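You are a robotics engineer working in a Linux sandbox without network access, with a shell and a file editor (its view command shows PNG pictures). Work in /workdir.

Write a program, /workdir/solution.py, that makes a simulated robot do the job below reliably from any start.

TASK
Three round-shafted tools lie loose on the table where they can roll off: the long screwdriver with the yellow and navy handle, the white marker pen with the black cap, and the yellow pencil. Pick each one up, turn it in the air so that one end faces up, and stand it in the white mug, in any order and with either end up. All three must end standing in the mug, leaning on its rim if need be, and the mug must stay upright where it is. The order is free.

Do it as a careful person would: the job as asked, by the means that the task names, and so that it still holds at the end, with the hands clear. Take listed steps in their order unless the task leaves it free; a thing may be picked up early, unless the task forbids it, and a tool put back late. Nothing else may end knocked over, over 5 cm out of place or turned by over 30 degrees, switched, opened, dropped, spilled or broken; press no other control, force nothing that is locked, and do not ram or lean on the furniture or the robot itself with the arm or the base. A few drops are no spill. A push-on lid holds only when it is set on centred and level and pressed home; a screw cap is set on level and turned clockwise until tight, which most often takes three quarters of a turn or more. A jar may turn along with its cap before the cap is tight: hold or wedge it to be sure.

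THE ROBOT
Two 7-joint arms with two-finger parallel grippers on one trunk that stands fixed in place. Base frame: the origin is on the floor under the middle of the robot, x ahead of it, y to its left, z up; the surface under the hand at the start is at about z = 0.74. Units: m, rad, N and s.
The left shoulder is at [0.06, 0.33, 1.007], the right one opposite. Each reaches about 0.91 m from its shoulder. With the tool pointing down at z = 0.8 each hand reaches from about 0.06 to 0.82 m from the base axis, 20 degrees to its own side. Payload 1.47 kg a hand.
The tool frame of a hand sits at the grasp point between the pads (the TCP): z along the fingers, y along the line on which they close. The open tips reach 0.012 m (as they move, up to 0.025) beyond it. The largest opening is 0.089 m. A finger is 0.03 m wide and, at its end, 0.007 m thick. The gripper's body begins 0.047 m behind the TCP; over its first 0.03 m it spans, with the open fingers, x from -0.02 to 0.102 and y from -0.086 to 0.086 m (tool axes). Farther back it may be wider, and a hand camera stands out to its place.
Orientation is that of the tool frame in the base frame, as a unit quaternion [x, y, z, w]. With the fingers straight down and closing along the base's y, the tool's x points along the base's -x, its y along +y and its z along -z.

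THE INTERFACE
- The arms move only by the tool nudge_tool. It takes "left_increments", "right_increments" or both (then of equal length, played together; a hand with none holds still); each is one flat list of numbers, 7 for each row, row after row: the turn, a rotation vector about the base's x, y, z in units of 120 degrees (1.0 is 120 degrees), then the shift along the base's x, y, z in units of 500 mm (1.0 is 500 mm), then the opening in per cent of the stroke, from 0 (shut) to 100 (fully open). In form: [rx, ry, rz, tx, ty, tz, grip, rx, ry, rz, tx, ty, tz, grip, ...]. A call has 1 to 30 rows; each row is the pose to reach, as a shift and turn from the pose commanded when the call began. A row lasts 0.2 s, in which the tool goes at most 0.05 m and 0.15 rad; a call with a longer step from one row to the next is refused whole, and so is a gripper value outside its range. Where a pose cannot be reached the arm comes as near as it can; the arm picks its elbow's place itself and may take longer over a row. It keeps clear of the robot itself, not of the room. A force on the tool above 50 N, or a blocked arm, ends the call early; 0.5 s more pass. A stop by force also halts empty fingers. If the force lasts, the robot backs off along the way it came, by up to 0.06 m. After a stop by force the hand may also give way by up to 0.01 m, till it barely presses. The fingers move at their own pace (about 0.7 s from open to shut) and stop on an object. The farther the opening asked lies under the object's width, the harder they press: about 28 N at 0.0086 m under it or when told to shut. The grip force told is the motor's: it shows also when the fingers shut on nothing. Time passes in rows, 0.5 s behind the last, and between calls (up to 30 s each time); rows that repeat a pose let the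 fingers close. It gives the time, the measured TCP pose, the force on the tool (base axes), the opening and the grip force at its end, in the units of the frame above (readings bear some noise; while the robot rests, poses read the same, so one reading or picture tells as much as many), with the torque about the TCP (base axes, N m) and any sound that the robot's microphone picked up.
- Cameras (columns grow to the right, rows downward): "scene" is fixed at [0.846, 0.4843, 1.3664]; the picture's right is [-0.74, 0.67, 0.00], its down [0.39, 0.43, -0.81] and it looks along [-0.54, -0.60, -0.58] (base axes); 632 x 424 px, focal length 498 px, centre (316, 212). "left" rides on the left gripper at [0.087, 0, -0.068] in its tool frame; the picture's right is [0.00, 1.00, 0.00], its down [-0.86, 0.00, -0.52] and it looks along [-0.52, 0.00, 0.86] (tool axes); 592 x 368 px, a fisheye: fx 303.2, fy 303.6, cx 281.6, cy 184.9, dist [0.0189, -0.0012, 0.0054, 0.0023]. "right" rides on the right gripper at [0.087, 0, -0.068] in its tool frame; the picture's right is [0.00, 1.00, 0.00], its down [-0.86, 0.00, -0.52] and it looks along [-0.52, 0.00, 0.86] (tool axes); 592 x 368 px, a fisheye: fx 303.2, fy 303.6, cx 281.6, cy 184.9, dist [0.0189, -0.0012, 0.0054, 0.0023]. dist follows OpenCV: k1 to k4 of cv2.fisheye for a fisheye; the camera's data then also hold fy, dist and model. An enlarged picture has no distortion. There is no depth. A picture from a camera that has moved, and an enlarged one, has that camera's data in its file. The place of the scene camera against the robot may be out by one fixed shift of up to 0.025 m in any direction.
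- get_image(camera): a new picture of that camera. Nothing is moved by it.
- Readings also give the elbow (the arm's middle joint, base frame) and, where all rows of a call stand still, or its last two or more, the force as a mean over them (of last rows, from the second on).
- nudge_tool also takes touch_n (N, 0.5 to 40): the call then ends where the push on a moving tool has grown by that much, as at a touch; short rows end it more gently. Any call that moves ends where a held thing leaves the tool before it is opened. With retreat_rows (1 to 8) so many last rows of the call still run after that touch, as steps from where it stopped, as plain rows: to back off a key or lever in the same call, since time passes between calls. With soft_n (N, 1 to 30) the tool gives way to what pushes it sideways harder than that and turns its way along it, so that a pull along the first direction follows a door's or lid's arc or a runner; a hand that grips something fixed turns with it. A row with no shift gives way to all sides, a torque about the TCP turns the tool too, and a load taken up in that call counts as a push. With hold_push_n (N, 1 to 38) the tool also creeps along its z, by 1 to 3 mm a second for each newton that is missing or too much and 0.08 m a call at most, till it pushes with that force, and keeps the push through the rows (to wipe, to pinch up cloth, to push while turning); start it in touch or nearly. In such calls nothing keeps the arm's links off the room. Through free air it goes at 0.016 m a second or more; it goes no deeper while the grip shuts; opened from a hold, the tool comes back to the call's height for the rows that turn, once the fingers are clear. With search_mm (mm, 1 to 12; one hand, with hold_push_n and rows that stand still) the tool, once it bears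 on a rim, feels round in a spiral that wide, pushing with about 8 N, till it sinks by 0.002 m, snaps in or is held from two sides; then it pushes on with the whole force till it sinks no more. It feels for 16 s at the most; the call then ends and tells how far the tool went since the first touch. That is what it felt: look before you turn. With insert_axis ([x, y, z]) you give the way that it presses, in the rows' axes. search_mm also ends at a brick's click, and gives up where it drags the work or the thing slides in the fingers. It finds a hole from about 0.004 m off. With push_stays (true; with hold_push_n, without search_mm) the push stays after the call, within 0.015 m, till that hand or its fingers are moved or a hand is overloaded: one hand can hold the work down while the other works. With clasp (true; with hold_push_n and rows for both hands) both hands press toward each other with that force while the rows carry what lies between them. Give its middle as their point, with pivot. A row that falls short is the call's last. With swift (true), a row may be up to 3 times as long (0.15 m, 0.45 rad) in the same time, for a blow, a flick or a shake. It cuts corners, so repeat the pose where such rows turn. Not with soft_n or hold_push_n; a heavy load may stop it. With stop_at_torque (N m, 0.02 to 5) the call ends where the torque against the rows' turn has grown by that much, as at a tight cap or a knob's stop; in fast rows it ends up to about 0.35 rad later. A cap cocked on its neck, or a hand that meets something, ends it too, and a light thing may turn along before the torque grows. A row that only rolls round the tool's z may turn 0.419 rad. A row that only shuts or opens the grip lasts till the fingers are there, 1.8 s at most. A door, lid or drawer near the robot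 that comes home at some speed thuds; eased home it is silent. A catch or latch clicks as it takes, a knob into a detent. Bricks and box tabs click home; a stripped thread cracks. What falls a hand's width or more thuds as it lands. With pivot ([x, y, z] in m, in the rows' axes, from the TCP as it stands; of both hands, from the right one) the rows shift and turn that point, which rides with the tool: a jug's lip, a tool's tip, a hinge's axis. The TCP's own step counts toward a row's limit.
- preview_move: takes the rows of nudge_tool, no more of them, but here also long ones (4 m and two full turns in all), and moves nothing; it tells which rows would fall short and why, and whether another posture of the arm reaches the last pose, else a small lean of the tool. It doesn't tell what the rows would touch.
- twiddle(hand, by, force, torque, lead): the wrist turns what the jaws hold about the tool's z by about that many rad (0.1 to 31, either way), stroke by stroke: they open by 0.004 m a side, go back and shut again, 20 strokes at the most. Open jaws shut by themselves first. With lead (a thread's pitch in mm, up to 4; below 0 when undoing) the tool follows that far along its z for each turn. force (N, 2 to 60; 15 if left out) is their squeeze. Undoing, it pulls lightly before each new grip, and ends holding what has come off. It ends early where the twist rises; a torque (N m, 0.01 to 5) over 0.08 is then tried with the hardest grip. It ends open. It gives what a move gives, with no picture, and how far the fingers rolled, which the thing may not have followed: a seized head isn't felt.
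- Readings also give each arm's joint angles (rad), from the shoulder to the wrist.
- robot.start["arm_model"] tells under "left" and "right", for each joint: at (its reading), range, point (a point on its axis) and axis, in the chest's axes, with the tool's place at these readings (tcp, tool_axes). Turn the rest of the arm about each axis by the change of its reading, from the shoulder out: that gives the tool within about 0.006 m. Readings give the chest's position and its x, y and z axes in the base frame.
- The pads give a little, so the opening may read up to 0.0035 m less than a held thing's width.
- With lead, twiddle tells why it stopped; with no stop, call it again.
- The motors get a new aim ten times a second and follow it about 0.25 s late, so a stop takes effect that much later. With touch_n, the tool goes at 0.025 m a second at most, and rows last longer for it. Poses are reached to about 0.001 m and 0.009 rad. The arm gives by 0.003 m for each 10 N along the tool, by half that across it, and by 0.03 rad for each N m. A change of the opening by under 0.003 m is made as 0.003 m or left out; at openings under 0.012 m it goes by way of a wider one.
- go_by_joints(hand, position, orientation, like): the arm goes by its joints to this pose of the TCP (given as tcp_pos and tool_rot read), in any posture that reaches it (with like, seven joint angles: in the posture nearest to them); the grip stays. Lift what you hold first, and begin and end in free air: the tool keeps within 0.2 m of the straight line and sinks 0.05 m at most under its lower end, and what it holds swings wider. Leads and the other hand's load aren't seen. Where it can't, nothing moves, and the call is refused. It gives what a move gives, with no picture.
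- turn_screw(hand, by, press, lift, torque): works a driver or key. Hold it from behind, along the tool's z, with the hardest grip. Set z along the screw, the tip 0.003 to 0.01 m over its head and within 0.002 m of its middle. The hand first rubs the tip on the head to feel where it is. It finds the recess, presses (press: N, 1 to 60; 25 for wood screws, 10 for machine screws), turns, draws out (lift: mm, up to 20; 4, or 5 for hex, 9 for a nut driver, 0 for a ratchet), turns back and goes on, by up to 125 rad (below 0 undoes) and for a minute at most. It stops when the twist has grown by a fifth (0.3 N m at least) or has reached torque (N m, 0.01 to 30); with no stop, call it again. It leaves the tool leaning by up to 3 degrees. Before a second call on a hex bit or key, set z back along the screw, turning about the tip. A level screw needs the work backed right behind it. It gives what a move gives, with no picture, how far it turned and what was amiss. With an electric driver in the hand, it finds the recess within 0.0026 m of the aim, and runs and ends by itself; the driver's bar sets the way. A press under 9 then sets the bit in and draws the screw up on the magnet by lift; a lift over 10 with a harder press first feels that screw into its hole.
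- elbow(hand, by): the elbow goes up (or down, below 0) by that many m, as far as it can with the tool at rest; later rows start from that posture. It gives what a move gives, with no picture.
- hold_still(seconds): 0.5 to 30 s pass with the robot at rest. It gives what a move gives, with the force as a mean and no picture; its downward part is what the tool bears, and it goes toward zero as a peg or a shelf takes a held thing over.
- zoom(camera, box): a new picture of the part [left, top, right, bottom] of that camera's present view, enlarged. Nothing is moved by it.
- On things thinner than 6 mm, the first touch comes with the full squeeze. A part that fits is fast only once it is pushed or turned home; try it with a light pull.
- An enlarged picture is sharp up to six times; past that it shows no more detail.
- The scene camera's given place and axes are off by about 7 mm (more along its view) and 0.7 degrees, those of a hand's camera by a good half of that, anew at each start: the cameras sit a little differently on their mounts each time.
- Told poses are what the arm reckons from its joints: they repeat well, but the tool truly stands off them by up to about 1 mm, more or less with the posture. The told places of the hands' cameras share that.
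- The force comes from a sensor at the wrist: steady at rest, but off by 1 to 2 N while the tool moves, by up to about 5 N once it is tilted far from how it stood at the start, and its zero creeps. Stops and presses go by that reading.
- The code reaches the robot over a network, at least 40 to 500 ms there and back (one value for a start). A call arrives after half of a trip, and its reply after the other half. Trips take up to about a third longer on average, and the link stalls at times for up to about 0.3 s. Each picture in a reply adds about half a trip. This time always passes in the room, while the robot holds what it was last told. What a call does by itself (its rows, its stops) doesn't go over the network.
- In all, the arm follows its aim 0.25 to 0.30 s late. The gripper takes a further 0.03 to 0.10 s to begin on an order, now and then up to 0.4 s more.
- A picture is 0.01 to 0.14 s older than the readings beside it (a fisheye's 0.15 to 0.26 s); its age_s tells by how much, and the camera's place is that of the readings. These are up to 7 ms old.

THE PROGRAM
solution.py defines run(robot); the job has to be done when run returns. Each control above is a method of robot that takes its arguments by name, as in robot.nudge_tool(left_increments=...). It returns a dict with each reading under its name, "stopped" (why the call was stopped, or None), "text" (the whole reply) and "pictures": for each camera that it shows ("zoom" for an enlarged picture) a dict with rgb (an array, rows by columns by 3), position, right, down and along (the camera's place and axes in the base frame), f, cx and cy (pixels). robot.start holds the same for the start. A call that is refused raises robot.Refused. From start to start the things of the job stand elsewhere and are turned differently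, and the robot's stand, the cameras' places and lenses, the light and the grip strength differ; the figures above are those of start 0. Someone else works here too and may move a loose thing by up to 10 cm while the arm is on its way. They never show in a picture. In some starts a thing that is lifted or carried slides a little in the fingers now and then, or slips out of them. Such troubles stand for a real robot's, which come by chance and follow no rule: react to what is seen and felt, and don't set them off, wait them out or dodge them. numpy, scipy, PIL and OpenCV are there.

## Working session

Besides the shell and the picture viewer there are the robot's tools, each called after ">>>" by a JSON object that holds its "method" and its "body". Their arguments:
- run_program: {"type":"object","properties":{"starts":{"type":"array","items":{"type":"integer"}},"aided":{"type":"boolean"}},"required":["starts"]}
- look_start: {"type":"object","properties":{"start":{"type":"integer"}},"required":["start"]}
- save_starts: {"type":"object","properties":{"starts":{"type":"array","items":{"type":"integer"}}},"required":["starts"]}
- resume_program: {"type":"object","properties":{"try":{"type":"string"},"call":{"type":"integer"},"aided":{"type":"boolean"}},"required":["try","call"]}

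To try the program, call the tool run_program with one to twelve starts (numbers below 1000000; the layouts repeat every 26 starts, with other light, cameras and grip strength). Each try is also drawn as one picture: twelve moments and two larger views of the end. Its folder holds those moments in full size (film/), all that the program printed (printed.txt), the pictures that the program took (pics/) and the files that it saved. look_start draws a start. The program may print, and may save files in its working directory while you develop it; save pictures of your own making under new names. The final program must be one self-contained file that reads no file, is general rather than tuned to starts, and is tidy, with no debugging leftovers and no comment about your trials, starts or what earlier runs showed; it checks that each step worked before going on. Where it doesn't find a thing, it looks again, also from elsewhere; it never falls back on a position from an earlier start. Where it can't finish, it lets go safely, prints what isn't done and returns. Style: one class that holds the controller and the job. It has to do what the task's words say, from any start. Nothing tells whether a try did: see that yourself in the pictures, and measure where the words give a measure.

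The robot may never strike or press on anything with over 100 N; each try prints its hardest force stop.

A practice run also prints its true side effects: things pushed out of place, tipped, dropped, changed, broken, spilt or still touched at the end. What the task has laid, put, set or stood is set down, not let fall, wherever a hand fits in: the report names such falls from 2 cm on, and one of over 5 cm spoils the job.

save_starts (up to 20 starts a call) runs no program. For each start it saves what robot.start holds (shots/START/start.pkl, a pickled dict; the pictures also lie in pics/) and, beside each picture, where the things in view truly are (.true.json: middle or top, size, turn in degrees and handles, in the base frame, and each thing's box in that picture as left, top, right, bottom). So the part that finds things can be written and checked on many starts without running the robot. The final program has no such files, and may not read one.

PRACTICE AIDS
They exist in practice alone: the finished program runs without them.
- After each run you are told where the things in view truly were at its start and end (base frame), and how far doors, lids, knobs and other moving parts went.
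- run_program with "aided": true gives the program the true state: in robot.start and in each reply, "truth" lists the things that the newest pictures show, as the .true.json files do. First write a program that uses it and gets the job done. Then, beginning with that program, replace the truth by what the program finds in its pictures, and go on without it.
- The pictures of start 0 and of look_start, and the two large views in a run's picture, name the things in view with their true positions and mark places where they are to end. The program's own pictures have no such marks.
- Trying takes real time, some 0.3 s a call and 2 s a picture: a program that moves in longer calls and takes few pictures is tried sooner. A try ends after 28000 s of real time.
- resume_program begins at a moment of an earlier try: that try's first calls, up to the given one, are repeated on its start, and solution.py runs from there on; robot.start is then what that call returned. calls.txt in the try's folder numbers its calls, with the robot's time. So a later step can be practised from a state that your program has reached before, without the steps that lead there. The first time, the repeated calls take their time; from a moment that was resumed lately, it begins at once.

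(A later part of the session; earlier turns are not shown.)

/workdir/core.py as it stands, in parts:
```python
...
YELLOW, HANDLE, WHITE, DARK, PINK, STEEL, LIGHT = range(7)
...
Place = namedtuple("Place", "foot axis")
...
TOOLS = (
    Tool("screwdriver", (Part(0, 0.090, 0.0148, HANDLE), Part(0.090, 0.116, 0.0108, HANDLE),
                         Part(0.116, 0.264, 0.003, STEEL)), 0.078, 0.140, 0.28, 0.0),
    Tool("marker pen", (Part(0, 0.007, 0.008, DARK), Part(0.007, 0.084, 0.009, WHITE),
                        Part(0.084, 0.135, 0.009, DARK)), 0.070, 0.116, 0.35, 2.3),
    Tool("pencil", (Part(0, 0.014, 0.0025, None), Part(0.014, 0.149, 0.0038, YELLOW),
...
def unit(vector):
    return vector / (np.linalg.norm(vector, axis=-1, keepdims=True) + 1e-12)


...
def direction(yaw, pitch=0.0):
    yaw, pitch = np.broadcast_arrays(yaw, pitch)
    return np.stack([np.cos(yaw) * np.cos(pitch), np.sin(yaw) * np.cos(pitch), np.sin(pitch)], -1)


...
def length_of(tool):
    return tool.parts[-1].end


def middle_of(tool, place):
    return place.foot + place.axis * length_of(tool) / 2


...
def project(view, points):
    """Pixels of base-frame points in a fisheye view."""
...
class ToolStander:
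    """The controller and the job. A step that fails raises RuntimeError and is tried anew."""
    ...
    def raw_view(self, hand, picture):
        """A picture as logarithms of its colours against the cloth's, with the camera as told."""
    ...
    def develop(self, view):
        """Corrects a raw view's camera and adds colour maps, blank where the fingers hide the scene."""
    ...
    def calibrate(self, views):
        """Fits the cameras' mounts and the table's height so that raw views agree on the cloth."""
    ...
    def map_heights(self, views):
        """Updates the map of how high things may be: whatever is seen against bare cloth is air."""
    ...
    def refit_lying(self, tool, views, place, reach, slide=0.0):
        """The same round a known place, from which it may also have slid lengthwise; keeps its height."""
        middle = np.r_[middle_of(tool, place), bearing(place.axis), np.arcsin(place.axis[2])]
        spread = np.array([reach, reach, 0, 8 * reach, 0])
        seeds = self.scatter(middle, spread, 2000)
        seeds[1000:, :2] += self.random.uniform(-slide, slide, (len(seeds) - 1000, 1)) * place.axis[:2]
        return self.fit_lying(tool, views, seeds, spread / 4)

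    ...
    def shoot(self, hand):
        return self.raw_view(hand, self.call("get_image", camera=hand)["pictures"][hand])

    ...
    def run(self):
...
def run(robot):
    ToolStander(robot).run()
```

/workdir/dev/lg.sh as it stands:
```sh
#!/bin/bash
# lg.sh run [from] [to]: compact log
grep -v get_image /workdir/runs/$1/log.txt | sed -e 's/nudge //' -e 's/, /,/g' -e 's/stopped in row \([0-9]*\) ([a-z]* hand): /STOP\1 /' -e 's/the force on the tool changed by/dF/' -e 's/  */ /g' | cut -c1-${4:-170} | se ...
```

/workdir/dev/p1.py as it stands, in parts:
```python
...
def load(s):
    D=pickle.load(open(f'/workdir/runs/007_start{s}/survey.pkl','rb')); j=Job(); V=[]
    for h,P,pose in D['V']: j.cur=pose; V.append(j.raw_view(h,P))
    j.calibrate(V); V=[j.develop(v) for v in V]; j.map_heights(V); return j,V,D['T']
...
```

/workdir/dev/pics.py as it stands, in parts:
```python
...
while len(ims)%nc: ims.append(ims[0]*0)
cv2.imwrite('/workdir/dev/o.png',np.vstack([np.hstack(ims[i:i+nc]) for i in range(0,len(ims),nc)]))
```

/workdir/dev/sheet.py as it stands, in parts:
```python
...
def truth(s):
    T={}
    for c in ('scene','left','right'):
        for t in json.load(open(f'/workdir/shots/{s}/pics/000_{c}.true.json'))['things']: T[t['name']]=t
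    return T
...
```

>>> {"method": "run_program", "body": {"starts": [2,3,4,5,7,8,9,10], "aided": true}}

```text
start 2: the program ran to its end; ended at 328 s after 121 calls; force stops 0; side effects: none; picture: runs/010_start2/film.png
truly, at the start (base frame, m): marker pen middle [0.41, -0.165, 0.749], turned 0.0 degrees; mug middle [0.746, 0.077, 0.787], turned -73.0 degrees; pencil middle [0.761, -0.229, 0.744], turned 126.0 degrees; navy-striped screwdriver middle [0.523, 0.05, 0.755], turned -34.0 degrees; olive air stapler magazine slide middle [0.415, -0.11, 0.762], slid to 0.0 (shut 0.0, open 0.11); olive air stapler middle [0.441, -0.05, 0.762], turned -89.0 degrees; linen cover middle [0.522, 0.4, 0.779], its own corners [[0.291, 0.607, 0.751], [0.313, 0.17, 0.75], [0.747, 0.2, 0.742], [0.725, 0.622, 0.742]], 82% lying open; olive air stapler hose coupler middle [0.315, -0.034, 0.762], turned -89.0 degrees; olive air stapler trigger middle [0.47, -0.07, 0.762], turned to -0.0 degrees (shut 0.0, open 14.0); linen tie middle [0.273, 0.283, 0.696], its own corners [[0.268, 0.297, 0.619], [0.271, 0.265, 0.62], [0.3, 0.269, 0.763], [0.299, 0.302, 0.762]], 28% lying open; backing strip middle [0.28, 0.365, 0.715], its own corners [[0.251, 0.551, 0.679], [0.296, 0.178, 0.67], [0.305, 0.179, 0.751], [0.285, 0.553, 0.751]], 44% lying open
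truly, at the end (base frame, m): marker pen middle [0.731, 0.111, 0.814], turned -22.0 degrees; mug middle [0.746, 0.076, 0.787], turned -73.0 degrees; pencil middle [0.711, 0.09, 0.829], turned -17.0 degrees; navy-striped screwdriver middle [0.755, 0.087, 0.879], turned -46.0 degrees; linen cover middle [0.522, 0.4, 0.779], its own corners [[0.291, 0.607, 0.751], [0.313, 0.17, 0.75], [0.747, 0.2, 0.742], [0.725, 0.622, 0.742]], 82% lying open; spare seat pad middle [0.522, 0.4, 0.747], turned -87.0 degrees; yellow air stapler middle [0.433, -0.819, 0.762], turned -82.0 degrees; yellow air stapler trigger middle [0.464, -0.836, 0.762], turned to -0.0 degrees (shut 0.0, open 14.0); backing strip middle [0.28, 0.365, 0.715], its own corners [[0.251, 0.551, 0.679], [0.296, 0.178, 0.67], [0.305, 0.179, 0.751], [0.285, 0.553, 0.751]], 44% lying open
truly, parts that move: olive air stapler magazine slide slides from 0 (shut) to 110 (open) mm: 0 at the start, 0 to 0 on the way, 0 at the end; olive air stapler trigger turns from 0 (shut) to 14 (open) degrees: -0 at the start, -0 to -0 on the way, -0 at the end; yellow air stapler trigger turns from 0 (shut) to 14 (open) degrees: -0 at the start, -0 to -0 on the way, -0 at the end

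start 3: the program ran to its end; ended at 422 s after 148 calls; force stops 0; side effects: none; picture: runs/010_start3/film.png
truly, at the start (base frame, m): marker pen middle [0.41, -0.065, 0.749], turned 0.0 degrees; mug middle [0.747, 0.169, 0.787], turned 93.0 degrees; pencil middle [0.664, -0.269, 0.744], turned 124.0 degrees; navy-striped screwdriver middle [0.523, 0.15, 0.755], turned -34.0 degrees; olive air stapler middle [0.441, 0.05, 0.762], turned -89.0 degrees; olive air stapler hose coupler middle [0.315, 0.066, 0.762], turned -89.0 degrees; olive air stapler trigger middle [0.47, 0.03, 0.762], turned to -0.0 degrees (shut 0.0, open 14.0); olive air stapler magazine slide middle [0.415, -0.01, 0.762], slid to 0.0 (shut 0.0, open 0.11); linen cover middle [0.522, 0.5, 0.779], its own corners [[0.291, 0.707, 0.751], [0.313, 0.27, 0.75], [0.747, 0.3, 0.742], [0.725, 0.722, 0.742]], 82% lying open; linen tie middle [0.273, 0.383, 0.696], its own corners [[0.268, 0.397, 0.619], [0.271, 0.365, 0.62], [0.3, 0.369, 0.763], [0.299, 0.402, 0.762]], 28% lying open; spare seat pad middle [0.522, 0.5, 0.747], turned -87.0 degrees; backing strip middle [0.28, 0.465, 0.715], its own corners [[0.251, 0.651, 0.679], [0.296, 0.278, 0.67], [0.305, 0.279, 0.751], [0.285, 0.653, 0.751]], 44% lying open
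truly, at the end (base frame, m): marker pen middle [0.737, 0.171, 0.814], turned -10.0 degrees; mug middle [0.747, 0.169, 0.787], turned 93.0 degrees; pencil middle [0.723, 0.132, 0.833], turned 21.0 degrees; navy-striped screwdriver middle [0.763, 0.149, 0.879], turned 86.0 degrees; linen cover middle [0.522, 0.5, 0.779], its own corners [[0.291, 0.707, 0.751], [0.313, 0.27, 0.75], [0.747, 0.3, 0.742], [0.725, 0.722, 0.742]], 82% lying open; spare seat pad middle [0.522, 0.5, 0.747], turned -87.0 degrees; yellow air stapler middle [0.433, -0.719, 0.762], turned -82.0 degrees; yellow air stapler trigger middle [0.464, -0.736, 0.762], turned to -0.0 degrees (shut 0.0, open 14.0); yellow air stapler magazine slide middle [0.414, -0.782, 0.762], slid to 0.0 (shut 0.0, open 0.11); yellow air stapler hose coupler middle [0.306, -0.718, 0.762], turned -82.0 degrees; backing strip middle [0.28, 0.465, 0.715], its own corners [[0.251, 0.651, 0.679], [0.296, 0.278, 0.67], [0.305, 0.279, 0.751], [0.285, 0.653, 0.751]], 44% lying open
truly, parts that move: olive air stapler trigger turns from 0 (shut) to 14 (open) degrees: -0 at the start, -0 to -0 on the way, -0 at the end; olive air stapler magazine slide slides from 0 (shut) to 110 (open) mm: 0 at the start, 0 to 0 on the way, 0 at the end; yellow air stapler trigger turns from 0 (shut) to 14 (open) degrees: -0 at the start, -0 to -0 on the way, -0 at the end; yellow air stapler magazine slide slides from 0 (shut) to 110 (open) mm: 0 at the start, 0 to 0 on the way, 0 at the end
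A step failed: the fingers did not close on the screwdriver.

start 4: the program ran to its end; ended at 348 s after 125 calls; force stops 0; side effects: none; picture: runs/010_start4/film.png
truly, at the start (base frame, m): marker pen middle [0.41, -0.115, 0.749], turned 0.0 degrees; mug middle [0.775, 0.127, 0.787], turned -62.0 degrees; pencil middle [0.68, -0.324, 0.744], turned -109.0 degrees; navy-striped screwdriver middle [0.523, 0.1, 0.755], turned -34.0 degrees; olive air stapler magazine slide middle [0.415, -0.06, 0.762], slid to 0.0 (shut 0.0, open 0.11); olive air stapler hose coupler middle [0.315, 0.016, 0.762], turned -89.0 degrees; olive air stapler middle [0.441, 0.0, 0.762], turned -89.0 degrees; olive air stapler trigger middle [0.47, -0.02, 0.762], turned to -0.0 degrees (shut 0.0, open 14.0)
truly, at the end (base frame, m): marker pen middle [0.757, 0.159, 0.814], turned -11.0 degrees; mug middle [0.775, 0.127, 0.787], turned -62.0 degrees; pencil middle [0.775, 0.117, 0.823], turned 158.0 degrees; navy-striped screwdriver middle [0.78, 0.138, 0.879], turned -6.0 degrees; linen cover middle [0.522, 0.45, 0.779], its own corners [[0.291, 0.657, 0.751], [0.313, 0.22, 0.75], [0.747, 0.25, 0.742], [0.725, 0.672, 0.742]], 82% lying open; spare seat pad middle [0.522, 0.45, 0.747], turned -87.0 degrees; yellow air stapler middle [0.433, -0.769, 0.762], turned -82.0 degrees; yellow air stapler trigger middle [0.464, -0.786, 0.762], turned to -0.0 degrees (shut 0.0, open 14.0); backing strip middle [0.28, 0.415, 0.715], its own corners [[0.251, 0.601, 0.679], [0.296, 0.228, 0.67], [0.305, 0.229, 0.751], [0.285, 0.603, 0.751]], 44% lying open; yellow air stapler hose coupler middle [0.306, -0.768, 0.762], turned -82.0 degrees; yellow air stapler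 magazine slide middle [0.414, -0.832, 0.762], slid to 0.0 (shut 0.0, open 0.11)
truly, parts that move: olive air stapler magazine slide slides from 0 (shut) to 110 (open) mm: 0 at the start, 0 to 0 on the way, 0 at the end; olive air stapler trigger turns from 0 (shut) to 14 (open) degrees: -0 at the start, -0 to -0 on the way, -0 at the end; yellow air stapler trigger turns from 0 (shut) to 14 (open) degrees: -0 at the start, -0 to -0 on the way, -0 at the end; yellow air stapler magazine slide slides from 0 (shut) to 110 (open) mm: 0 at the start, 0 to 0 on the way, 0 at the end

start 5: the program ran to its end; ended at 321 s after 120 calls; force stops 0; side effects: none; picture: runs/010_start5/film.png
truly, at the start (base frame, m): marker pen middle [0.41, -0.165, 0.749], turned 0.0 degrees; mug middle [0.82, 0.077, 0.787], turned 24.0 degrees; pencil middle [0.709, -0.33, 0.744], turned -122.0 degrees; navy-striped screwdriver middle [0.523, 0.05, 0.755], turned -34.0 degrees; olive air stapler magazine slide middle [0.415, -0.11, 0.762], slid to 0.0 (shut 0.0, open 0.11); olive air stapler hose coupler middle [0.315, -0.034, 0.762], turned -89.0 degrees; olive air stapler middle [0.441, -0.05, 0.762], turned -89.0 degrees; olive air stapler trigger middle [0.47, -0.07, 0.762], turned to -0.0 degrees (shut 0.0, open 14.0); linen tie middle [0.273, 0.283, 0.696], its own corners [[0.268, 0.297, 0.619], [0.271, 0.265, 0.62], [0.3, 0.269, 0.763], [0.299, 0.302, 0.762]], 28% lying open; linen cover middle [0.522, 0.4, 0.779], its own corners [[0.291, 0.607, 0.751], [0.313, 0.17, 0.75], [0.747, 0.2, 0.742], [0.725, 0.622, 0.742]], 82% lying open
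truly, at the end (base frame, m): marker pen middle [0.795, 0.086, 0.814], turned -11.0 degrees; mug middle [0.82, 0.077, 0.787], turned 24.0 degrees; pencil middle [0.813, 0.044, 0.823], turned 158.0 degrees; navy-striped screwdriver middle [0.817, 0.063, 0.879], turned 33.0 degrees; linen cover middle [0.522, 0.4, 0.779], its own corners [[0.291, 0.607, 0.751], [0.313, 0.17, 0.75], [0.747, 0.2, 0.742], [0.725, 0.622, 0.742]], 82% lying open; spare seat pad middle [0.522, 0.4, 0.747], turned -87.0 degrees; yellow air stapler middle [0.433, -0.819, 0.762], turned -82.0 degrees; yellow air stapler trigger middle [0.464, -0.836, 0.762], turned to -0.0 degrees (shut 0.0, open 14.0); backing strip middle [0.28, 0.365, 0.715], its own corners [[0.251, 0.551, 0.679], [0.296, 0.178, 0.67], [0.305, 0.179, 0.751], [0.285, 0.553, 0.751]], 44% lying open
truly, parts that move: olive air stapler magazine slide slides from 0 (shut) to 110 (open) mm: 0 at the start, 0 to 0 on the way, 0 at the end; olive air stapler trigger turns from 0 (shut) to 14 (open) degrees: -0 at the start, -0 to -0 on the way, -0 at the end; yellow air stapler trigger turns from 0 (shut) to 14 (open) degrees: -0 at the start, -0 to -0 on the way, -0 at the end

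start 7: the program ran to its end; ended at 278 s after 110 calls; force stops 0; side effects: none; picture: runs/010_start7/film.png
truly, at the start (base frame, m): marker pen middle [0.36, -0.115, 0.749], turned 0.0 degrees; mug middle [0.783, 0.153, 0.787], turned 90.0 degrees; pencil middle [0.564, -0.111, 0.744], turned -88.0 degrees; navy-striped screwdriver middle [0.473, 0.1, 0.755], turned -34.0 degrees; olive air stapler magazine slide middle [0.365, -0.06, 0.762], slid to 0.0 (shut 0.0, open 0.11); olive air stapler trigger middle [0.42, -0.02, 0.762], turned to -0.0 degrees (shut 0.0, open 14.0); olive air stapler middle [0.391, 0.0, 0.762], turned -89.0 degrees; olive air stapler hose coupler middle [0.265, 0.016, 0.762], turned -89.0 degrees
truly, at the end (base frame, m): marker pen middle [0.774, 0.155, 0.815], turned -9.0 degrees; mug middle [0.783, 0.153, 0.787], turned 90.0 degrees; pencil middle [0.757, 0.116, 0.833], turned 17.0 degrees; navy-striped screwdriver middle [0.796, 0.132, 0.879], turned 85.0 degrees; linen cover middle [0.472, 0.45, 0.779], its own corners [[0.241, 0.657, 0.75], [0.263, 0.22, 0.749], [0.697, 0.25, 0.742], [0.675, 0.672, 0.742]], 82% lying open; spare seat pad middle [0.472, 0.45, 0.747], turned -87.0 degrees; yellow air stapler middle [0.383, -0.769, 0.762], turned -82.0 degrees; yellow air stapler trigger middle [0.414, -0.786, 0.762], turned to -0.0 degrees (shut 0.0, open 14.0)
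truly, parts that move: olive air stapler magazine slide slides from 0 (shut) to 110 (open) mm: 0 at the start, 0 to 0 on the way, 0 at the end; olive air stapler trigger turns from 0 (shut) to 14 (open) degrees: -0 at the start, -0 to -0 on the way, -0 at the end; yellow air stapler trigger turns from 0 (shut) to 14 (open) degrees: -0 at the start, -0 to -0 on the way, -0 at the end

start 8: the program ran to its end; ended at 286 s after 111 calls; force stops 0; side effects: none; picture: runs/010_start8/film.png
truly, at the start (base frame, m): marker pen middle [0.36, -0.065, 0.749], turned 0.0 degrees; mug middle [0.776, 0.186, 0.787], turned 14.0 degrees; pencil middle [0.595, -0.184, 0.744], turned -7.0 degrees; navy-striped screwdriver middle [0.473, 0.15, 0.755], turned -34.0 degrees; olive air stapler middle [0.391, 0.05, 0.762], turned -89.0 degrees; olive air stapler trigger middle [0.42, 0.03, 0.762], turned to -0.0 degrees (shut 0.0, open 14.0); olive air stapler hose coupler middle [0.265, 0.066, 0.762], turned -89.0 degrees; olive air stapler magazine slide middle [0.365, -0.01, 0.762], slid to 0.0 (shut 0.0, open 0.11); linen cover middle [0.472, 0.5, 0.779], its own corners [[0.241, 0.707, 0.751], [0.263, 0.27, 0.75], [0.697, 0.3, 0.742], [0.675, 0.722, 0.742]], 82% lying open
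truly, at the end (base frame, m): marker pen middle [0.747, 0.198, 0.814], turned -7.0 degrees; mug middle [0.776, 0.186, 0.787], turned 14.0 degrees; pencil middle [0.763, 0.156, 0.823], turned 149.0 degrees; navy-striped screwdriver middle [0.771, 0.177, 0.879], turned 35.0 degrees; linen cover middle [0.472, 0.5, 0.779], its own corners [[0.241, 0.707, 0.751], [0.263, 0.27, 0.75], [0.697, 0.3, 0.742], [0.675, 0.722, 0.742]], 82% lying open; spare seat pad middle [0.472, 0.5, 0.747], turned -87.0 degrees; yellow air stapler middle [0.383, -0.719, 0.762], turned -82.0 degrees; yellow air stapler trigger middle [0.414, -0.736, 0.762], turned to -0.0 degrees (shut 0.0, open 14.0); yellow air stapler magazine slide middle [0.364, -0.782, 0.762], slid to 0.0 (shut 0.0, open 0.11); yellow air stapler hose coupler middle [0.256, -0.718, 0.762], turned -82.0 degrees
truly, parts that move: olive air stapler trigger turns from 0 (shut) to 14 (open) degrees: -0 at the start, -0 to -0 on the way, -0 at the end; olive air stapler magazine slide slides from 0 (shut) to 110 (open) mm: 0 at the start, 0 to 0 on the way, 0 at the end; yellow air stapler trigger turns from 0 (shut) to 14 (open) degrees: -0 at the start, -0 to -0 on the way, -0 at the end; yellow air stapler magazine slide slides from 0 (shut) to 110 (open) mm: 0 at the start, 0 to 0 on the way, 0 at the end

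start 9: the program ran to its end; ended at 270 s after 89 calls; force stops 0; side effects: none; picture: runs/010_start9/film.png
truly, at the start (base frame, m): marker pen middle [0.46, -0.115, 0.749], turned 0.0 degrees; mug middle [0.798, 0.126, 0.787], turned 110.0 degrees; pencil middle [0.551, -0.223, 0.744], turned 124.0 degrees; navy-striped screwdriver middle [0.573, 0.1, 0.755], turned -34.0 degrees; olive air stapler hose coupler middle [0.365, 0.016, 0.762], turned -89.0 degrees; olive air stapler middle [0.491, 0.0, 0.762], turned -89.0 degrees; olive air stapler magazine slide middle [0.465, -0.06, 0.762], slid to 0.0 (shut 0.0, open 0.11); olive air stapler trigger middle [0.52, -0.02, 0.762], turned to -0.0 degrees (shut 0.0, open 14.0); linen tie middle [0.323, 0.333, 0.696], its own corners [[0.318, 0.347, 0.619], [0.321, 0.315, 0.62], [0.35, 0.319, 0.763], [0.349, 0.352, 0.762]], 28% lying open
truly, at the end (base frame, m): marker pen middle [0.796, 0.127, 0.815], turned -5.0 degrees; mug middle [0.798, 0.126, 0.787], turned 110.0 degrees; pencil middle [0.551, -0.223, 0.744], turned 124.0 degrees; navy-striped screwdriver middle [0.817, 0.104, 0.879], turned 97.0 degrees; linen cover middle [0.572, 0.45, 0.779], its own corners [[0.341, 0.657, 0.751], [0.363, 0.22, 0.75], [0.797, 0.25, 0.742], [0.775, 0.672, 0.742]], 82% lying open; spare seat pad middle [0.572, 0.45, 0.747], turned -87.0 degrees; yellow air stapler middle [0.483, -0.769, 0.762], turned -82.0 degrees; yellow air stapler trigger middle [0.514, -0.786, 0.762], turned to -0.0 degrees (shut 0.0, open 14.0); backing strip middle [0.33, 0.415, 0.715], its own corners [[0.301, 0.601, 0.679], [0.346, 0.228, 0.67], [0.355, 0.229, 0.751], [0.335, 0.603, 0.751]], 44% lying open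; yellow air stapler hose coupler middle [0.356, -0.768, 0.762], turned -82.0 degrees; yellow air stapler magazine slide middle [0.464, -0.832, 0.762], slid to 0.0 (shut 0.0, open 0.11); linen tie middle [0.323, 0.333, 0.696], its own corners [[0.318, 0.347, 0.619], [0.321, 0.315, 0.62], [0.35, 0.319, 0.763], [0.349, 0.352, 0.762]], 28% lying open
truly, parts that move: olive air stapler magazine slide slides from 0 (shut) to 110 (open) mm: 0 at the start, 0 to 0 on the way, 0 at the end; olive air stapler trigger turns from 0 (shut) to 14 (open) degrees: -0 at the start, -0 to -0 on the way, -0 at the end; yellow air stapler trigger turns from 0 (shut) to 14 (open) degrees: -0 at the start, -0 to -0 on the way, -0 at the end; yellow air stapler magazine slide slides from 0 (shut) to 110 (open) mm: 0 at the start, 0 to 0 on the way, 0 at the end
A step failed: the right hand did not get where it was sent.
A step failed: the right hand did not get where it was sent.
A step failed: the right hand did not get where it was sent.
A step failed: the right hand did not get where it was sent.
A step failed: the right hand did not get where it was sent.
A step failed: the right hand did not get where it was sent.
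A step failed: the right hand did not get where it was sent.
A step failed: the right hand did not get where it was sent.
A step failed: the right hand did not get where it was sent.
A step failed: the right hand did not get where it was sent.
A step failed: the right hand did not get where it was sent.
A step failed: the right hand did not get where it was sent.
Not done: the pencil does not stand in the mug.

start 10: the program ran to its end; ended at 361 s after 139 calls; force stops 0; side effects: none; picture: runs/010_start10/film.png
truly, at the start (base frame, m): marker pen middle [0.36, -0.115, 0.749], turned 0.0 degrees; mug middle [0.688, 0.12, 0.787], turned 0.0 degrees; pencil middle [0.703, -0.173, 0.744], turned 155.0 degrees; navy-striped screwdriver middle [0.473, 0.1, 0.755], turned -34.0 degrees; olive air stapler magazine slide middle [0.365, -0.06, 0.762], slid to 0.0 (shut 0.0, open 0.11); olive air stapler trigger middle [0.42, -0.02, 0.762], turned to -0.0 degrees (shut 0.0, open 14.0); olive air stapler middle [0.391, 0.0, 0.762], turned -89.0 degrees; olive air stapler hose coupler middle [0.265, 0.016, 0.762], turned -89.0 degrees
truly, at the end (base frame, m): marker pen middle [0.662, 0.136, 0.815], turned -27.0 degrees; mug middle [0.688, 0.12, 0.787], turned 0.0 degrees; pencil middle [0.671, 0.093, 0.822], turned 140.0 degrees; navy-striped screwdriver middle [0.682, 0.113, 0.879], turned 23.0 degrees; linen cover middle [0.472, 0.45, 0.779], its own corners [[0.241, 0.657, 0.751], [0.263, 0.22, 0.75], [0.697, 0.25, 0.742], [0.675, 0.672, 0.742]], 82% lying open; spare seat pad middle [0.472, 0.45, 0.747], turned -87.0 degrees; yellow air stapler middle [0.383, -0.769, 0.762], turned -82.0 degrees; yellow air stapler trigger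 middle [0.414, -0.786, 0.762], turned to -0.0 degrees (shut 0.0, open 14.0)
truly, parts that move: olive air stapler magazine slide slides from 0 (shut) to 110 (open) mm: 0 at the start, 0 to 0 on the way, 0 at the end; olive air stapler trigger turns from 0 (shut) to 14 (open) degrees: -0 at the start, -0 to -0 on the way, -0 at the end; yellow air stapler trigger turns from 0 (shut) to 14 (open) degrees: -0 at the start, -0 to -0 on the way, -0 at the end
A step failed: the pencil slipped out of the fingers.
```

```bash
cd /workdir; dev/lg.sh 010_start9 1 999 230 | grep -n -E "^ #[0-9]+ r|plan_path|!!!|^>" | tail -48 | head -36; tail -12 runs/010_start9/calls.txt | cut -c1-300 | head -3
```

```text
99: #75 r n=2 t=203.9 p=[0.7222,-0.1016,0.9887] F=[0.0,0.2,0.2] w=0.0889 q=[-0.0,1.33,-0.17,0.43,-1.6,-1.25,1.45] 
100:plan_path: bulge=[-0. -0.03 0.23 0.35 -0.02 -0.01] merit=-1.71 (0.5s)
101: #77 r n=25 t=207.8 p=[0.7006,-0.1033,1.1947] F=[0.2,0.0,-0.2] w=0.0889 q=[-0.02,1.06,-0.13,0.41,-1.54,-1.25,1.81] SHORT
102:!!! travel the right hand did not get where it was sent score -1.7108427948812883
106:> pick left pencil [ 0.084 -0.15 0.0244]
107:plan_path: bulge=[ 0.1 0. -0.06 0.21 -0.48 0.45] merit=-1259.77 (0.5s)
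108: #78 r n=30 t=214.6 p=[0.5991,-0.471,1.0306] F=[-0.1,0.0,-0.1] w=0.0889 q=[-0.22,0.95,-0.7,0.52,-2.27,-1.66,2.67] SHORT
109:!!! travel the right hand did not get where it was sent score -1259.7712513653294
113:> pick left pencil [ 0.084 -0.15 0.0244]
114:plan_path: bulge=[-0.07 -0.04 0.08 0.01 -0.61 0.49] merit=-164.48 (0.4s)
115: #79 r n=24 t=220.0 p=[0.5411,-0.5127,1.0487] F=[-0.1,0.2,-0.5] w=0.0889 q=[-0.2,0.81,-0.58,0.69,-2.67,-1.66,2.87] SHORT
116:!!! travel the right hand did not get where it was sent score -164.48479688647092
120:> pick left pencil [ 0.084 -0.15 0.0244]
121:plan_path: bulge=[-0.1 -0.13 0.05 -0.23 -0.48 0.24] merit=-81.08 (0.4s)
122: #80 r n=17 t=224.5 p=[0.5393,-0.5176,1.0434] F=[-0.2,0.1,0.2] w=0.0889 q=[-0.33,0.82,-0.15,0.61,-3.03,-1.66,3.05] SHORT
123:!!! travel the right hand did not get where it was sent score -81.07702328574155
127:> pick left pencil [ 0.084 -0.15 0.0244]
128:plan_path: bulge=[-0.1 0.11 0.16 0.45 -0.62 -0.04] merit=-41.25 (0.4s)
129: #81 r n=22 t=229.5 p=[0.5372,-0.4964,1.054] F=[-0.3,0.1,0.1] w=0.0889 q=[-0.29,0.76,-0.22,0.7,-2.92,-1.65,3.06] SHORT
130:!!! travel the right hand did not get where it was sent score -41.253871289456086
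134:> pick left pencil [ 0.084 -0.15 0.0244]
135:plan_path: bulge=[ 0. 0.14 0.1 0.28 -0.8 0.68] merit=-32.54 (0.4s)
136: #82 r n=30 t=236.4 p=[0.5467,-0.4954,1.048] F=[-0.3,-0.3,-0.1] w=0.0889 q=[-0.31,0.8,-0.12,0.64,-3.0,-1.65,3.06] SHORT
137:!!! travel the right hand did not get where it was sent score -32.535451924915215
141:> pick left pencil [ 0.084 -0.15 0.0244]
142:plan_path: bulge=[ 0.04 0.04 -0.08 0.17 -0.7 0.58] merit=-37.37 (0.4s)
143: #83 r n=27 t=242.4 p=[0.5521,-0.5045,1.0333] F=[-0.4,0.0,-0.2] w=0.0889 q=[-0.29,0.85,-0.26,0.6,-2.9,-1.65,3.0] SHORT
144:!!! travel the right hand did not get where it was sent score -37.373230621928734
148:> pick left pencil [ 0.084 -0.15 0.0244]
149:plan_path: bulge=[-0.14 -0. 0.04 0.35 -0.29 -0.13] merit=-31.06 (0.4s)
150: #84 r n=15 t=246.3 p=[0.5326,-0.5073,1.0423] F=[-0.3,0.2,0.0] w=0.0889 q=[-0.3,0.78,-0.24,0.71,-2.92,-1.65,3.06] SHORT
151:!!! travel the right hand did not get where it was sent score -31.064681456206305
155:> pick left pencil [ 0.084 -0.15 0.0244]
156:plan_path: bulge=[-0.11 -0.02 -0.01 0.08 -0.21 -0.19] merit=-51.27 (0.4s)
157: #85 r n=11 t=249.6 p=[0.5349,-0.5103,1.0386] F=[-0.5,0.4,0.1] w=0.0889 q=[-0.28,0.79,-0.28,0.7,-2.92,-1.64,3.05] SHORT
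158:!!! travel the right hand did not get where it was sent score -51.27401027719874
78 214.6 s nudge_tool
79 220.0 s nudge_tool
80 224.5 s nudge_tool
```

```bash
cd /workdir; dev/lg.sh 010_start3 14 62 200
```

```text
plan_grasp: left screwdriver stand=True [0.14 0.28 0.015] cost=9.72 (0.0s)
plan_grasp: left screwdriver stand=False [0.068 0.15 0.0133] cost=0.10 (0.0s)
plan_grasp: right screwdriver stand=False [0.068 0.15 0.0133] cost=0.16 (0.0s)
> pick left screwdriver [0.068 0.15 0.0133]
 #17 l n=17 t=51.7 p=[0.4716,0.1867,0.8591] F=[0.0,-0.4,0.2] w=0.0887 q=[0.58,0.14,-0.23,2.18,-0.01,0.97,-0.25] 
refit_lying: screwdriver s=0.52 c=[0.5274 0.1482 0.755 ] yaw=-34.3 el=0.0 ERR=[ 4.4 -1.8 0. ] tyaw=-34.0 ttilt=0 z=[0.74,0.77] (0.1s)
 #19 l n=2 t=53.7 p=[0.476,0.1833,0.8472] F=[0.1,0.0,0.2] w=0.0499 q=[0.57,0.18,-0.22,2.17,0.0,0.94,-0.25] 
 #20 l n=15 t=57.7 p=[0.4765,0.1835,0.7741] F=[0.3,-0.4,-0.1] w=0.0499 q=[0.55,0.33,-0.2,2.22,0.04,0.74,-0.28] touch 
 #21 l n=9 t=60.7 p=[0.4758,0.183,0.7658] F=[0.1,-0.4,0.5] w=0.0499 q=[0.55,0.36,-0.2,2.21,0.04,0.73,-0.27] touch STOP9 dF as much as was asked; the commanded pose now lies on the row's line,as far al
 #22 l n=3 t=62.2 p=[0.4758,0.1828,0.7678] F=[-0.3,-0.2,0.2] w=0.0295 q=[0.55,0.35,-0.2,2.21,0.04,0.74,-0.27] 
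 #23 l n=10 t=65.2 p=[0.4765,0.1834,0.8583] F=[-0.1,-0.2,-0.9] w=0.0295 q=[0.56,0.16,-0.21,2.15,-0.01,0.98,-0.24] 
> lay_down ('left',)
plan_spot: c=[0.6219 0.0483 0.755 ] yaw=-83.7 el=0.0 merit=-0.29 (0.3s)
 #24 l n=17 t=69.9 p=[0.6151,0.1095,0.8574] F=[0.0,0.0,-0.8] w=0.0295 q=[0.48,0.59,-0.07,1.53,-0.1,1.1,-1.0] 
 #25 l n=17 t=74.2 p=[0.6153,0.11,0.7745] F=[0.3,-0.3,-0.8] w=0.0295 q=[0.47,0.72,-0.06,1.58,-0.11,0.93,-0.98] touch 
 #26 l n=14 t=76.0 p=[0.6153,0.1098,0.7729] F=[0.1,-0.2,0.3] w=0.0295 q=[0.47,0.72,-0.06,1.58,-0.12,0.93,-0.97] touch STOP5 dF as much as was asked; the commanded pose now lies on the row's line,as fa
 #27 l n=3 t=77.7 p=[0.6152,0.1098,0.7729] F=[0.2,-0.2,0.1] w=0.0496 q=[0.47,0.72,-0.06,1.58,-0.12,0.93,-0.97] 
 #28 l n=10 t=80.7 p=[0.6149,0.1104,0.8629] F=[0.0,-0.4,0.3] w=0.0496 q=[0.46,0.59,-0.05,1.52,-0.12,1.11,-0.99] 
plan_grasp: left screwdriver stand=True [0.14 0.28 0.015] cost=0.03 (0.0s)
> pick left screwdriver [0.14 0.28 0.015]
 #29 l n=4 t=82.5 p=[0.623,0.036,0.8592] F=[-0.2,-0.2,-0.2] w=0.0887 q=[0.59,0.84,-0.05,1.11,-0.18,1.36,-0.86] 
refit_lying: screwdriver s=0.62 c=[0.6215 0.066 0.755 ] yaw=-84.4 el=0.0 ERR=[ 0.5 14. 0. ] tyaw=-84.0 ttilt=0 z=[0.74,0.77] (0.1s)
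 #31 l n=3 t=84.7 p=[0.6226,0.0535,0.8503] F=[-0.2,-0.3,0.0] w=0.0257 q=[0.58,0.8,-0.06,1.2,-0.19,1.31,-0.88] 
 #32 l n=15 t=88.6 p=[0.6228,0.054,0.7748] F=[0.0,-0.7,0.3] w=0.0257 q=[0.57,0.9,-0.05,1.25,-0.2,1.17,-0.84] touch 
 #33 l n=8 t=91.0 p=[0.6229,0.0536,0.7693] F=[-0.2,-0.6,0.1] w=0.0257 q=[0.57,0.91,-0.05,1.25,-0.2,1.16,-0.84] touch STOP8 dF as much as was asked; the commanded pose now lies on the row's line,as far
 #34 l n=3 t=92.7 p=[0.6232,0.0539,0.7695] F=[0.0,0.2,0.3] w=0.0229 q=[0.56,0.91,-0.05,1.25,-0.2,1.16,-0.85] 
!!! pick the fingers did not close on the screwdriver score 0.6203246400668573
 #35 l n=3 t=94.5 p=[0.6232,0.054,0.7695] F=[0.0,-0.4,-0.2] w=0.0428 q=[0.56,0.91,-0.05,1.25,-0.2,1.16,-0.85] 
 #36 l n=11 t=97.7 p=[0.623,0.0541,0.8593] F=[-0.3,-0.3,-0.1] w=0.0428 q=[0.56,0.79,-0.04,1.18,-0.2,1.33,-0.88] 
> locate (Tool(name='screwdriver',parts=(Part(start=0,end=0.09,radius=0.0148,colour=1),Part(start=0.09,end=0.116,radius=0.0108,colour=1),Part(start=0.116,end=0.264,radius=0.003,colour=5)),balance=0.07
 #37 l n=18 t=102.2 p=[0.5017,-0.0035,0.9358] F=[0.0,-0.4,0.0] w=0.0887 q=[0.81,0.04,-0.17,2.32,-0.4,0.22,0.55] 
 #39 l n=10 t=105.8 p=[0.5915,0.1754,0.9361] F=[0.0,-0.3,0.2] w=0.0887 q=[0.54,0.04,-0.24,2.32,0.44,0.22,-0.57] 
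find_lying: screwdriver s=0.63 c=[0.624 0.0531 0.755 ] yaw=-83.4 el=0.0 ERR=[1. 1.1 0. ] tyaw=-83.0 ttilt=0 z=[0.74,0.77] (0.4s)
plan_grasp: left screwdriver stand=True [0.14 0.28 0.015] cost=1.74 (0.0s)
plan_grasp: left screwdriver stand=False [ 0.092 -0.15 0.0133] cost=0.88 (0.0s)
plan_grasp: right screwdriver stand=False [0.092 3.0666 0.0123] cost=1.41 (0.0s)
> pick left screwdriver [ 0.092 -0.15 0.0133]
 #41 l n=16 t=111.0 p=[0.6192,0.0943,0.8578] F=[-0.2,-0.4,0.3] w=0.0887 q=[0.48,0.53,-0.14,1.67,0.27,0.91,-1.26] 
refit_lying: screwdriver s=0.61 c=[0.6244 0.0513 0.755 ] yaw=-83.0 el=0.0 ERR=[ 1.4 -0.7 0. ] tyaw=-83.0 ttilt=0 z=[0.74,0.77] (0.1s)
 #43 l n=2 t=113.0 p=[0.6192,0.0938,0.8485] F=[0.0,-0.3,0.3] w=0.0499 q=[0.48,0.54,-0.14,1.68,0.28,0.87,-1.26] 
 #44 l n=15 t=117.0 p=[0.6201,0.0923,0.7738] F=[-0.3,-0.3,0.0] w=0.0499 q=[0.46,0.67,-0.1,1.7,0.3,0.73,-1.3] touch 
 #45 l n=9 t=119.8 p=[0.6191,0.0929,0.7659] F=[-0.7,-0.2,0.8] w=0.0499 q=[0.45,0.68,-0.1,1.71,0.3,0.71,-1.3] touch STOP9 dF as much as was asked; the commanded pose now lies on the row's line,as far a
 #46 l n=3 t=121.4 p=[0.6185,0.0932,0.7679] F=[-0.4,0.5,0.1] w=0.0295 q=[0.45,0.67,-0.1,1.71,0.3,0.71,-1.3] 
 #47 l n=10 t=124.3 p=[0.619,0.0935,0.8584] F=[-0.1,-0.2,-0.7] w=0.0295 q=[0.46,0.52,-0.12,1.68,0.25,0.89,-1.24] 
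> lay_down ('left',)
plan_spot: c=[ 0.503 -0.1512 0.755 ] yaw=-124.5 el=0.0 merit=-0.41 (0.3s)
 #48 l n=14 t=128.4 p=[0.5261,-0.1174,0.8581] F=[-0.2,-0.2,-0.7] w=0.0295 q=[0.67,0.7,0.07,1.38,0.11,1.05,-1.5] 
 #49 l n=17 t=132.8 p=[0.5273,-0.117,0.7741] F=[-0.3,-0.2,-0.7] w=0.0295 q=[0.66,0.82,0.09,1.43,0.11,0.89,-1.52] touch 
 #50 l n=14 t=135.6 p=[0.5277,-0.1164,0.7679] F=[0.1,-0.5,0.3] w=0.0295 q=[0.65,0.83,0.09,1.43,0.1,0.87,-1.53] touch STOP9 dF as much as was asked; the commanded pose now lies on the row's line,as far
```

```bash
cd /workdir; dev/lg.sh 010_start9 1 999 150 | grep -n -E "^ #[0-9]+ r|plan_path" | head -30 | cut -c1-140
cat > dev/rp.py <<'EOF'
"""replay harness: rp.Run(name) -> .job with calibration, .view(call), .truth(call)"""
import pickle,sys,numpy as np,glob,os
exec(open('/workdir/core.py').read())
np.set_printoptions(precision=1,suppress=True,linewidth=170)
NM={'screwdriver':'navy-striped screwdriver'}
class Fake:
    def __init__(s,st): s.start=st
class Run:
    def __init__(s,name,calib=True):
        s.name=name; s.R=R=pickle.load(open(f'/workdir/runs/{name}/rec.pkl','rb')); s.job=j=ToolStander(Fake(R[0][2]))
        s.read=[];s.T=[];rd={};T={}
        for n,k,r in R:
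            rd={**rd,**r}; T={**T,**{a['name']:a for a in r.get('truth') or []}}; s.read.append(rd); s.T.append(T)
        s.shots=[i for i,(n,k,r) in enumerate(R) if n=='get_image']
        s.raw=[s.rawview(i) for i in s.shots[:8]]
        if calib:
            j.calibrate(s.raw); s.V=[j.develop(v) for v in s.raw]; j.map_heights(s.V)
    def at(s,i): s.job.reading=s.read[i]
    def rawview(s,i):
        s.at(i); h=s.R[i][1]['camera']; return s.job.raw_view(h,s.R[i][2]['pictures'][h])
    def view(s,i): return s.job.develop(s.rawview(i))
    def rgb(s,i): return list(s.R[i][2]['pictures'].values())[0]['rgb']
    def tr(s,tool,i): return s.T[i][NM.get(tool.name,tool.name)]
    def lying(s,tool,i):
        t=s.tr(tool,i); a=direction(np.radians(t['yaw']))*(-1 if tool.name=='pencil' else 1)
        return Place(np.array(t['centre'])-a*length_of(tool)/2,a)
    def mug(s,i):
        t=s.T[i]['mug']; m=np.array(t['centre'])-0.019*direction(np.radians(t['yaw'])); m[2]=s.job.table; return m
def outline(im,view,tool,place,sc,col):
    across=unit(np.cross(place.axis,view.position-place.foot))
    for p in tool.parts:
        q=np.array([place.foot+st*place.axis+sg*p.radius*across for st,sg in ((p.start,1),(p.end,1),(p.end,-1),(p.start,-1))])
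        cv2.polylines(im,[np.rint((project(view,q)+0.5)*sc-0.5).astype(np.int32)],True,col,1)
def crop(run,i,view,items,sc=3,size=(300,220),maps=None):
    im=run.rgb(i)[:,:,::-1] if maps is None else np.uint8(np.nan_to_num(view.maps[...,maps])*255)
    im=cv2.resize(np.ascontiguousarray(im),None,fx=sc,fy=sc,interpolation=cv2.INTER_CUBIC)
    for tool,place,col in items: outline(im,view,tool,place,sc,col)
    c=project(view,middle_of(items[0][0],items[0][1])[None])[0]
    x0=int(np.clip(c[0]-size[0]/2,0,592-size[0]));y0=int(np.clip(c[1]-size[1]/2,0,368-size[1]))
    o=im[int(y0*sc):int(y0*sc)+int(size[1]*sc),int(x0*sc):int(x0*sc)+int(size[0]*sc)].copy(); cv2.putText(o,f'{run.name[4:]} {i}',(5,18),0,0.6,(0,255,255),1); return o
def sheet(ims,nc):
    ims=list(ims)
    while len(ims)%nc: ims.append(ims[0]*0)
    cv2.imwrite('/workdir/dev/o.png',np.vstack([np.hstack(ims[i:i+nc]) for i in range(0,len(ims),nc)]))
EOF
cat > /tmp/t.py <<'EOF'
exec(open('/workdir/dev/rp.py').read())
r=Run('010_start3'); t=TOOLS[0]; ims=[]
for i in (18,30):
    v=r.view(i); tp=r.lying(t,i); p,s=r.job.refit_lying(t,[v],tp,0.015,0.1); print(s,(p.foot-tp.foot)@tp.axis*1000)
    for m in (None,[HANDLE,STEEL,YELLOW]): ims.append(crop(r,i,v,[(t,tp,(0,255,0)),(t,p,(0,0,255))],2,(300,368),m))
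sheet(ims,2)
EOF
python3 /tmp/t.py
```

```text
5: #10 r n=24 t=25.0 p=[0.4502,-0.2201,1.02] F=[-0.2,0.0,-0.1] w=0.0889 q=[0.9,-0.43,-0.85,2.3,0.4,1.1,-1.66] 
6: #12 r n=23 t=30.7 p=[0.68,-0.2,1.0203] F=[0.1,-0.3,0.0] w=0.0889 q=[0.9,0.24,-0.72,1.87,0.06,0.56,-0.01] 
7: #14 r n=9 t=33.8 p=[0.4997,-0.1999,1.0202] F=[0.0,-0.2,0.0] w=0.0889 q=[0.96,-0.09,-0.65,1.96,-0.05,1.24,0.13] 
8: #16 r n=14 t=37.8 p=[0.549,-0.5081,1.0395] F=[0.0,0.0,0.0] w=0.0889 q=[0.54,0.25,-1.01,1.65,0.22,1.37,-0.16] 
43:plan_path: bulge=[-0.06 -0.03 -0.08 -0.31 -0.19 0.05] merit=-0.49 (0.4s)
44: #37 r n=26 t=103.4 p=[0.6324,-0.0412,1.0453] F=[0.3,0.1,-0.1] w=0.0889 q=[-0.3,0.28,0.63,2.2,-0.62,-0.47,0.27] 
45:plan_path: bulge=[ 0.03 0.01 0.01 -0.09 0.06 -0.04] merit=-0.89 (0.4s)
46: #39 r n=14 t=107.9 p=[0.7254,-0.1023,0.9894] F=[0.2,0.2,-0.1] w=0.0889 q=[-0.84,1.7,1.67,1.67,-0.86,0.52,-0.87] 
50:plan_path: bulge=[0. 0. 0.03 0. 0. 0. ] merit=-0.02 (0.5s)
55:plan_path: bulge=[0. 0. 0.03 0. 0. 0. ] merit=-0.02 (0.6s)
62: #49 r n=2 t=133.6 p=[0.7244,-0.1019,0.9892] F=[0.0,0.1,0.0] w=0.0889 q=[-0.85,1.7,1.66,1.68,-0.85,0.52,-0.87] 
63: #51 r n=15 t=137.9 p=[0.6072,-0.022,1.0162] F=[0.1,0.0,-0.2] w=0.0889 q=[-0.14,0.35,0.68,2.34,-0.02,-0.74,-0.22] 
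68:plan_path: bulge=[ 0.06 0.01 0.02 -0.32 0.1 0.09] merit=-0.29 (0.5s)
69: #54 r n=26 t=145.8 p=[0.5489,-0.5085,1.0405] F=[0.0,0.0,-0.1] w=0.0889 q=[-0.42,0.14,0.08,1.66,-0.02,1.34,0.01] 
70:plan_path: bulge=[ 0.03 -0.01 0.01 -0.09 -0.05 -0.16] merit=-0.08 (0.5s)
79:plan_path: bulge=[0. 0. 0.03 0. 0. 0. ] merit=-0.02 (0.5s)
81:plan_path: bulge=[-0.03 0.02 0.01 -0.14 -0.27 0.13] merit=-0.21 (0.4s)
82: #63 r n=24 t=178.0 p=[0.6187,-0.0241,1.0394] F=[0.0,0.2,-0.1] w=0.0889 q=[0.68,0.22,-0.31,2.26,-0.43,-0.56,0.35] 
83: #65 r n=15 t=182.4 p=[0.7229,-0.102,0.9896] F=[0.0,0.1,-0.1] w=0.0889 q=[-0.0,1.33,-0.17,0.44,-1.6,-1.25,1.45] 
88:plan_path: bulge=[0.01 0. 0.01 0.02 0.06 0.04] merit=-0.01 (0.5s)
99: #75 r n=2 t=203.9 p=[0.7222,-0.1016,0.9887] F=[0.0,0.2,0.2] w=0.0889 q=[-0.0,1.33,-0.17,0.43,-1.6,-1.25,1.45] 
100:plan_path: bulge=[-0. -0.03 0.23 0.35 -0.02 -0.01] merit=-1.71 (0.5s)
101: #77 r n=25 t=207.8 p=[0.7006,-0.1033,1.1947] F=[0.2,0.0,-0.2] w=0.0889 q=[-0.02,1.06,-0.13,0.41,-1.54,-1.25,1.81] SHORT
107:plan_path: bulge=[ 0.1 0. -0.06 0.21 -0.48 0.45] merit=-1259.77 (0.5s)
108: #78 r n=30 t=214.6 p=[0.5991,-0.471,1.0306] F=[-0.1,0.0,-0.1] w=0.0889 q=[-0.22,0.95,-0.7,0.52,-2.27,-1.66,2.67] SHORT
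114:plan_path: bulge=[-0.07 -0.04 0.08 0.01 -0.61 0.49] merit=-164.48 (0.4s)
115: #79 r n=24 t=220.0 p=[0.5411,-0.5127,1.0487] F=[-0.1,0.2,-0.5] w=0.0889 q=[-0.2,0.81,-0.58,0.69,-2.67,-1.66,2.87] SHORT
121:plan_path: bulge=[-0.1 -0.13 0.05 -0.23 -0.48 0.24] merit=-81.08 (0.4s)
122: #80 r n=17 t=224.5 p=[0.5393,-0.5176,1.0434] F=[-0.2,0.1,0.2] w=0.0889 q=[-0.33,0.82,-0.15,0.61,-3.03,-1.66,3.05] SHORT
128:plan_path: bulge=[-0.1 0.11 0.16 0.45 -0.62 -0.04] merit=-41.25 (0.4s)
0.5151327387050346 4.61505720528331
0.6201971642500548 -13.848922471435223
```

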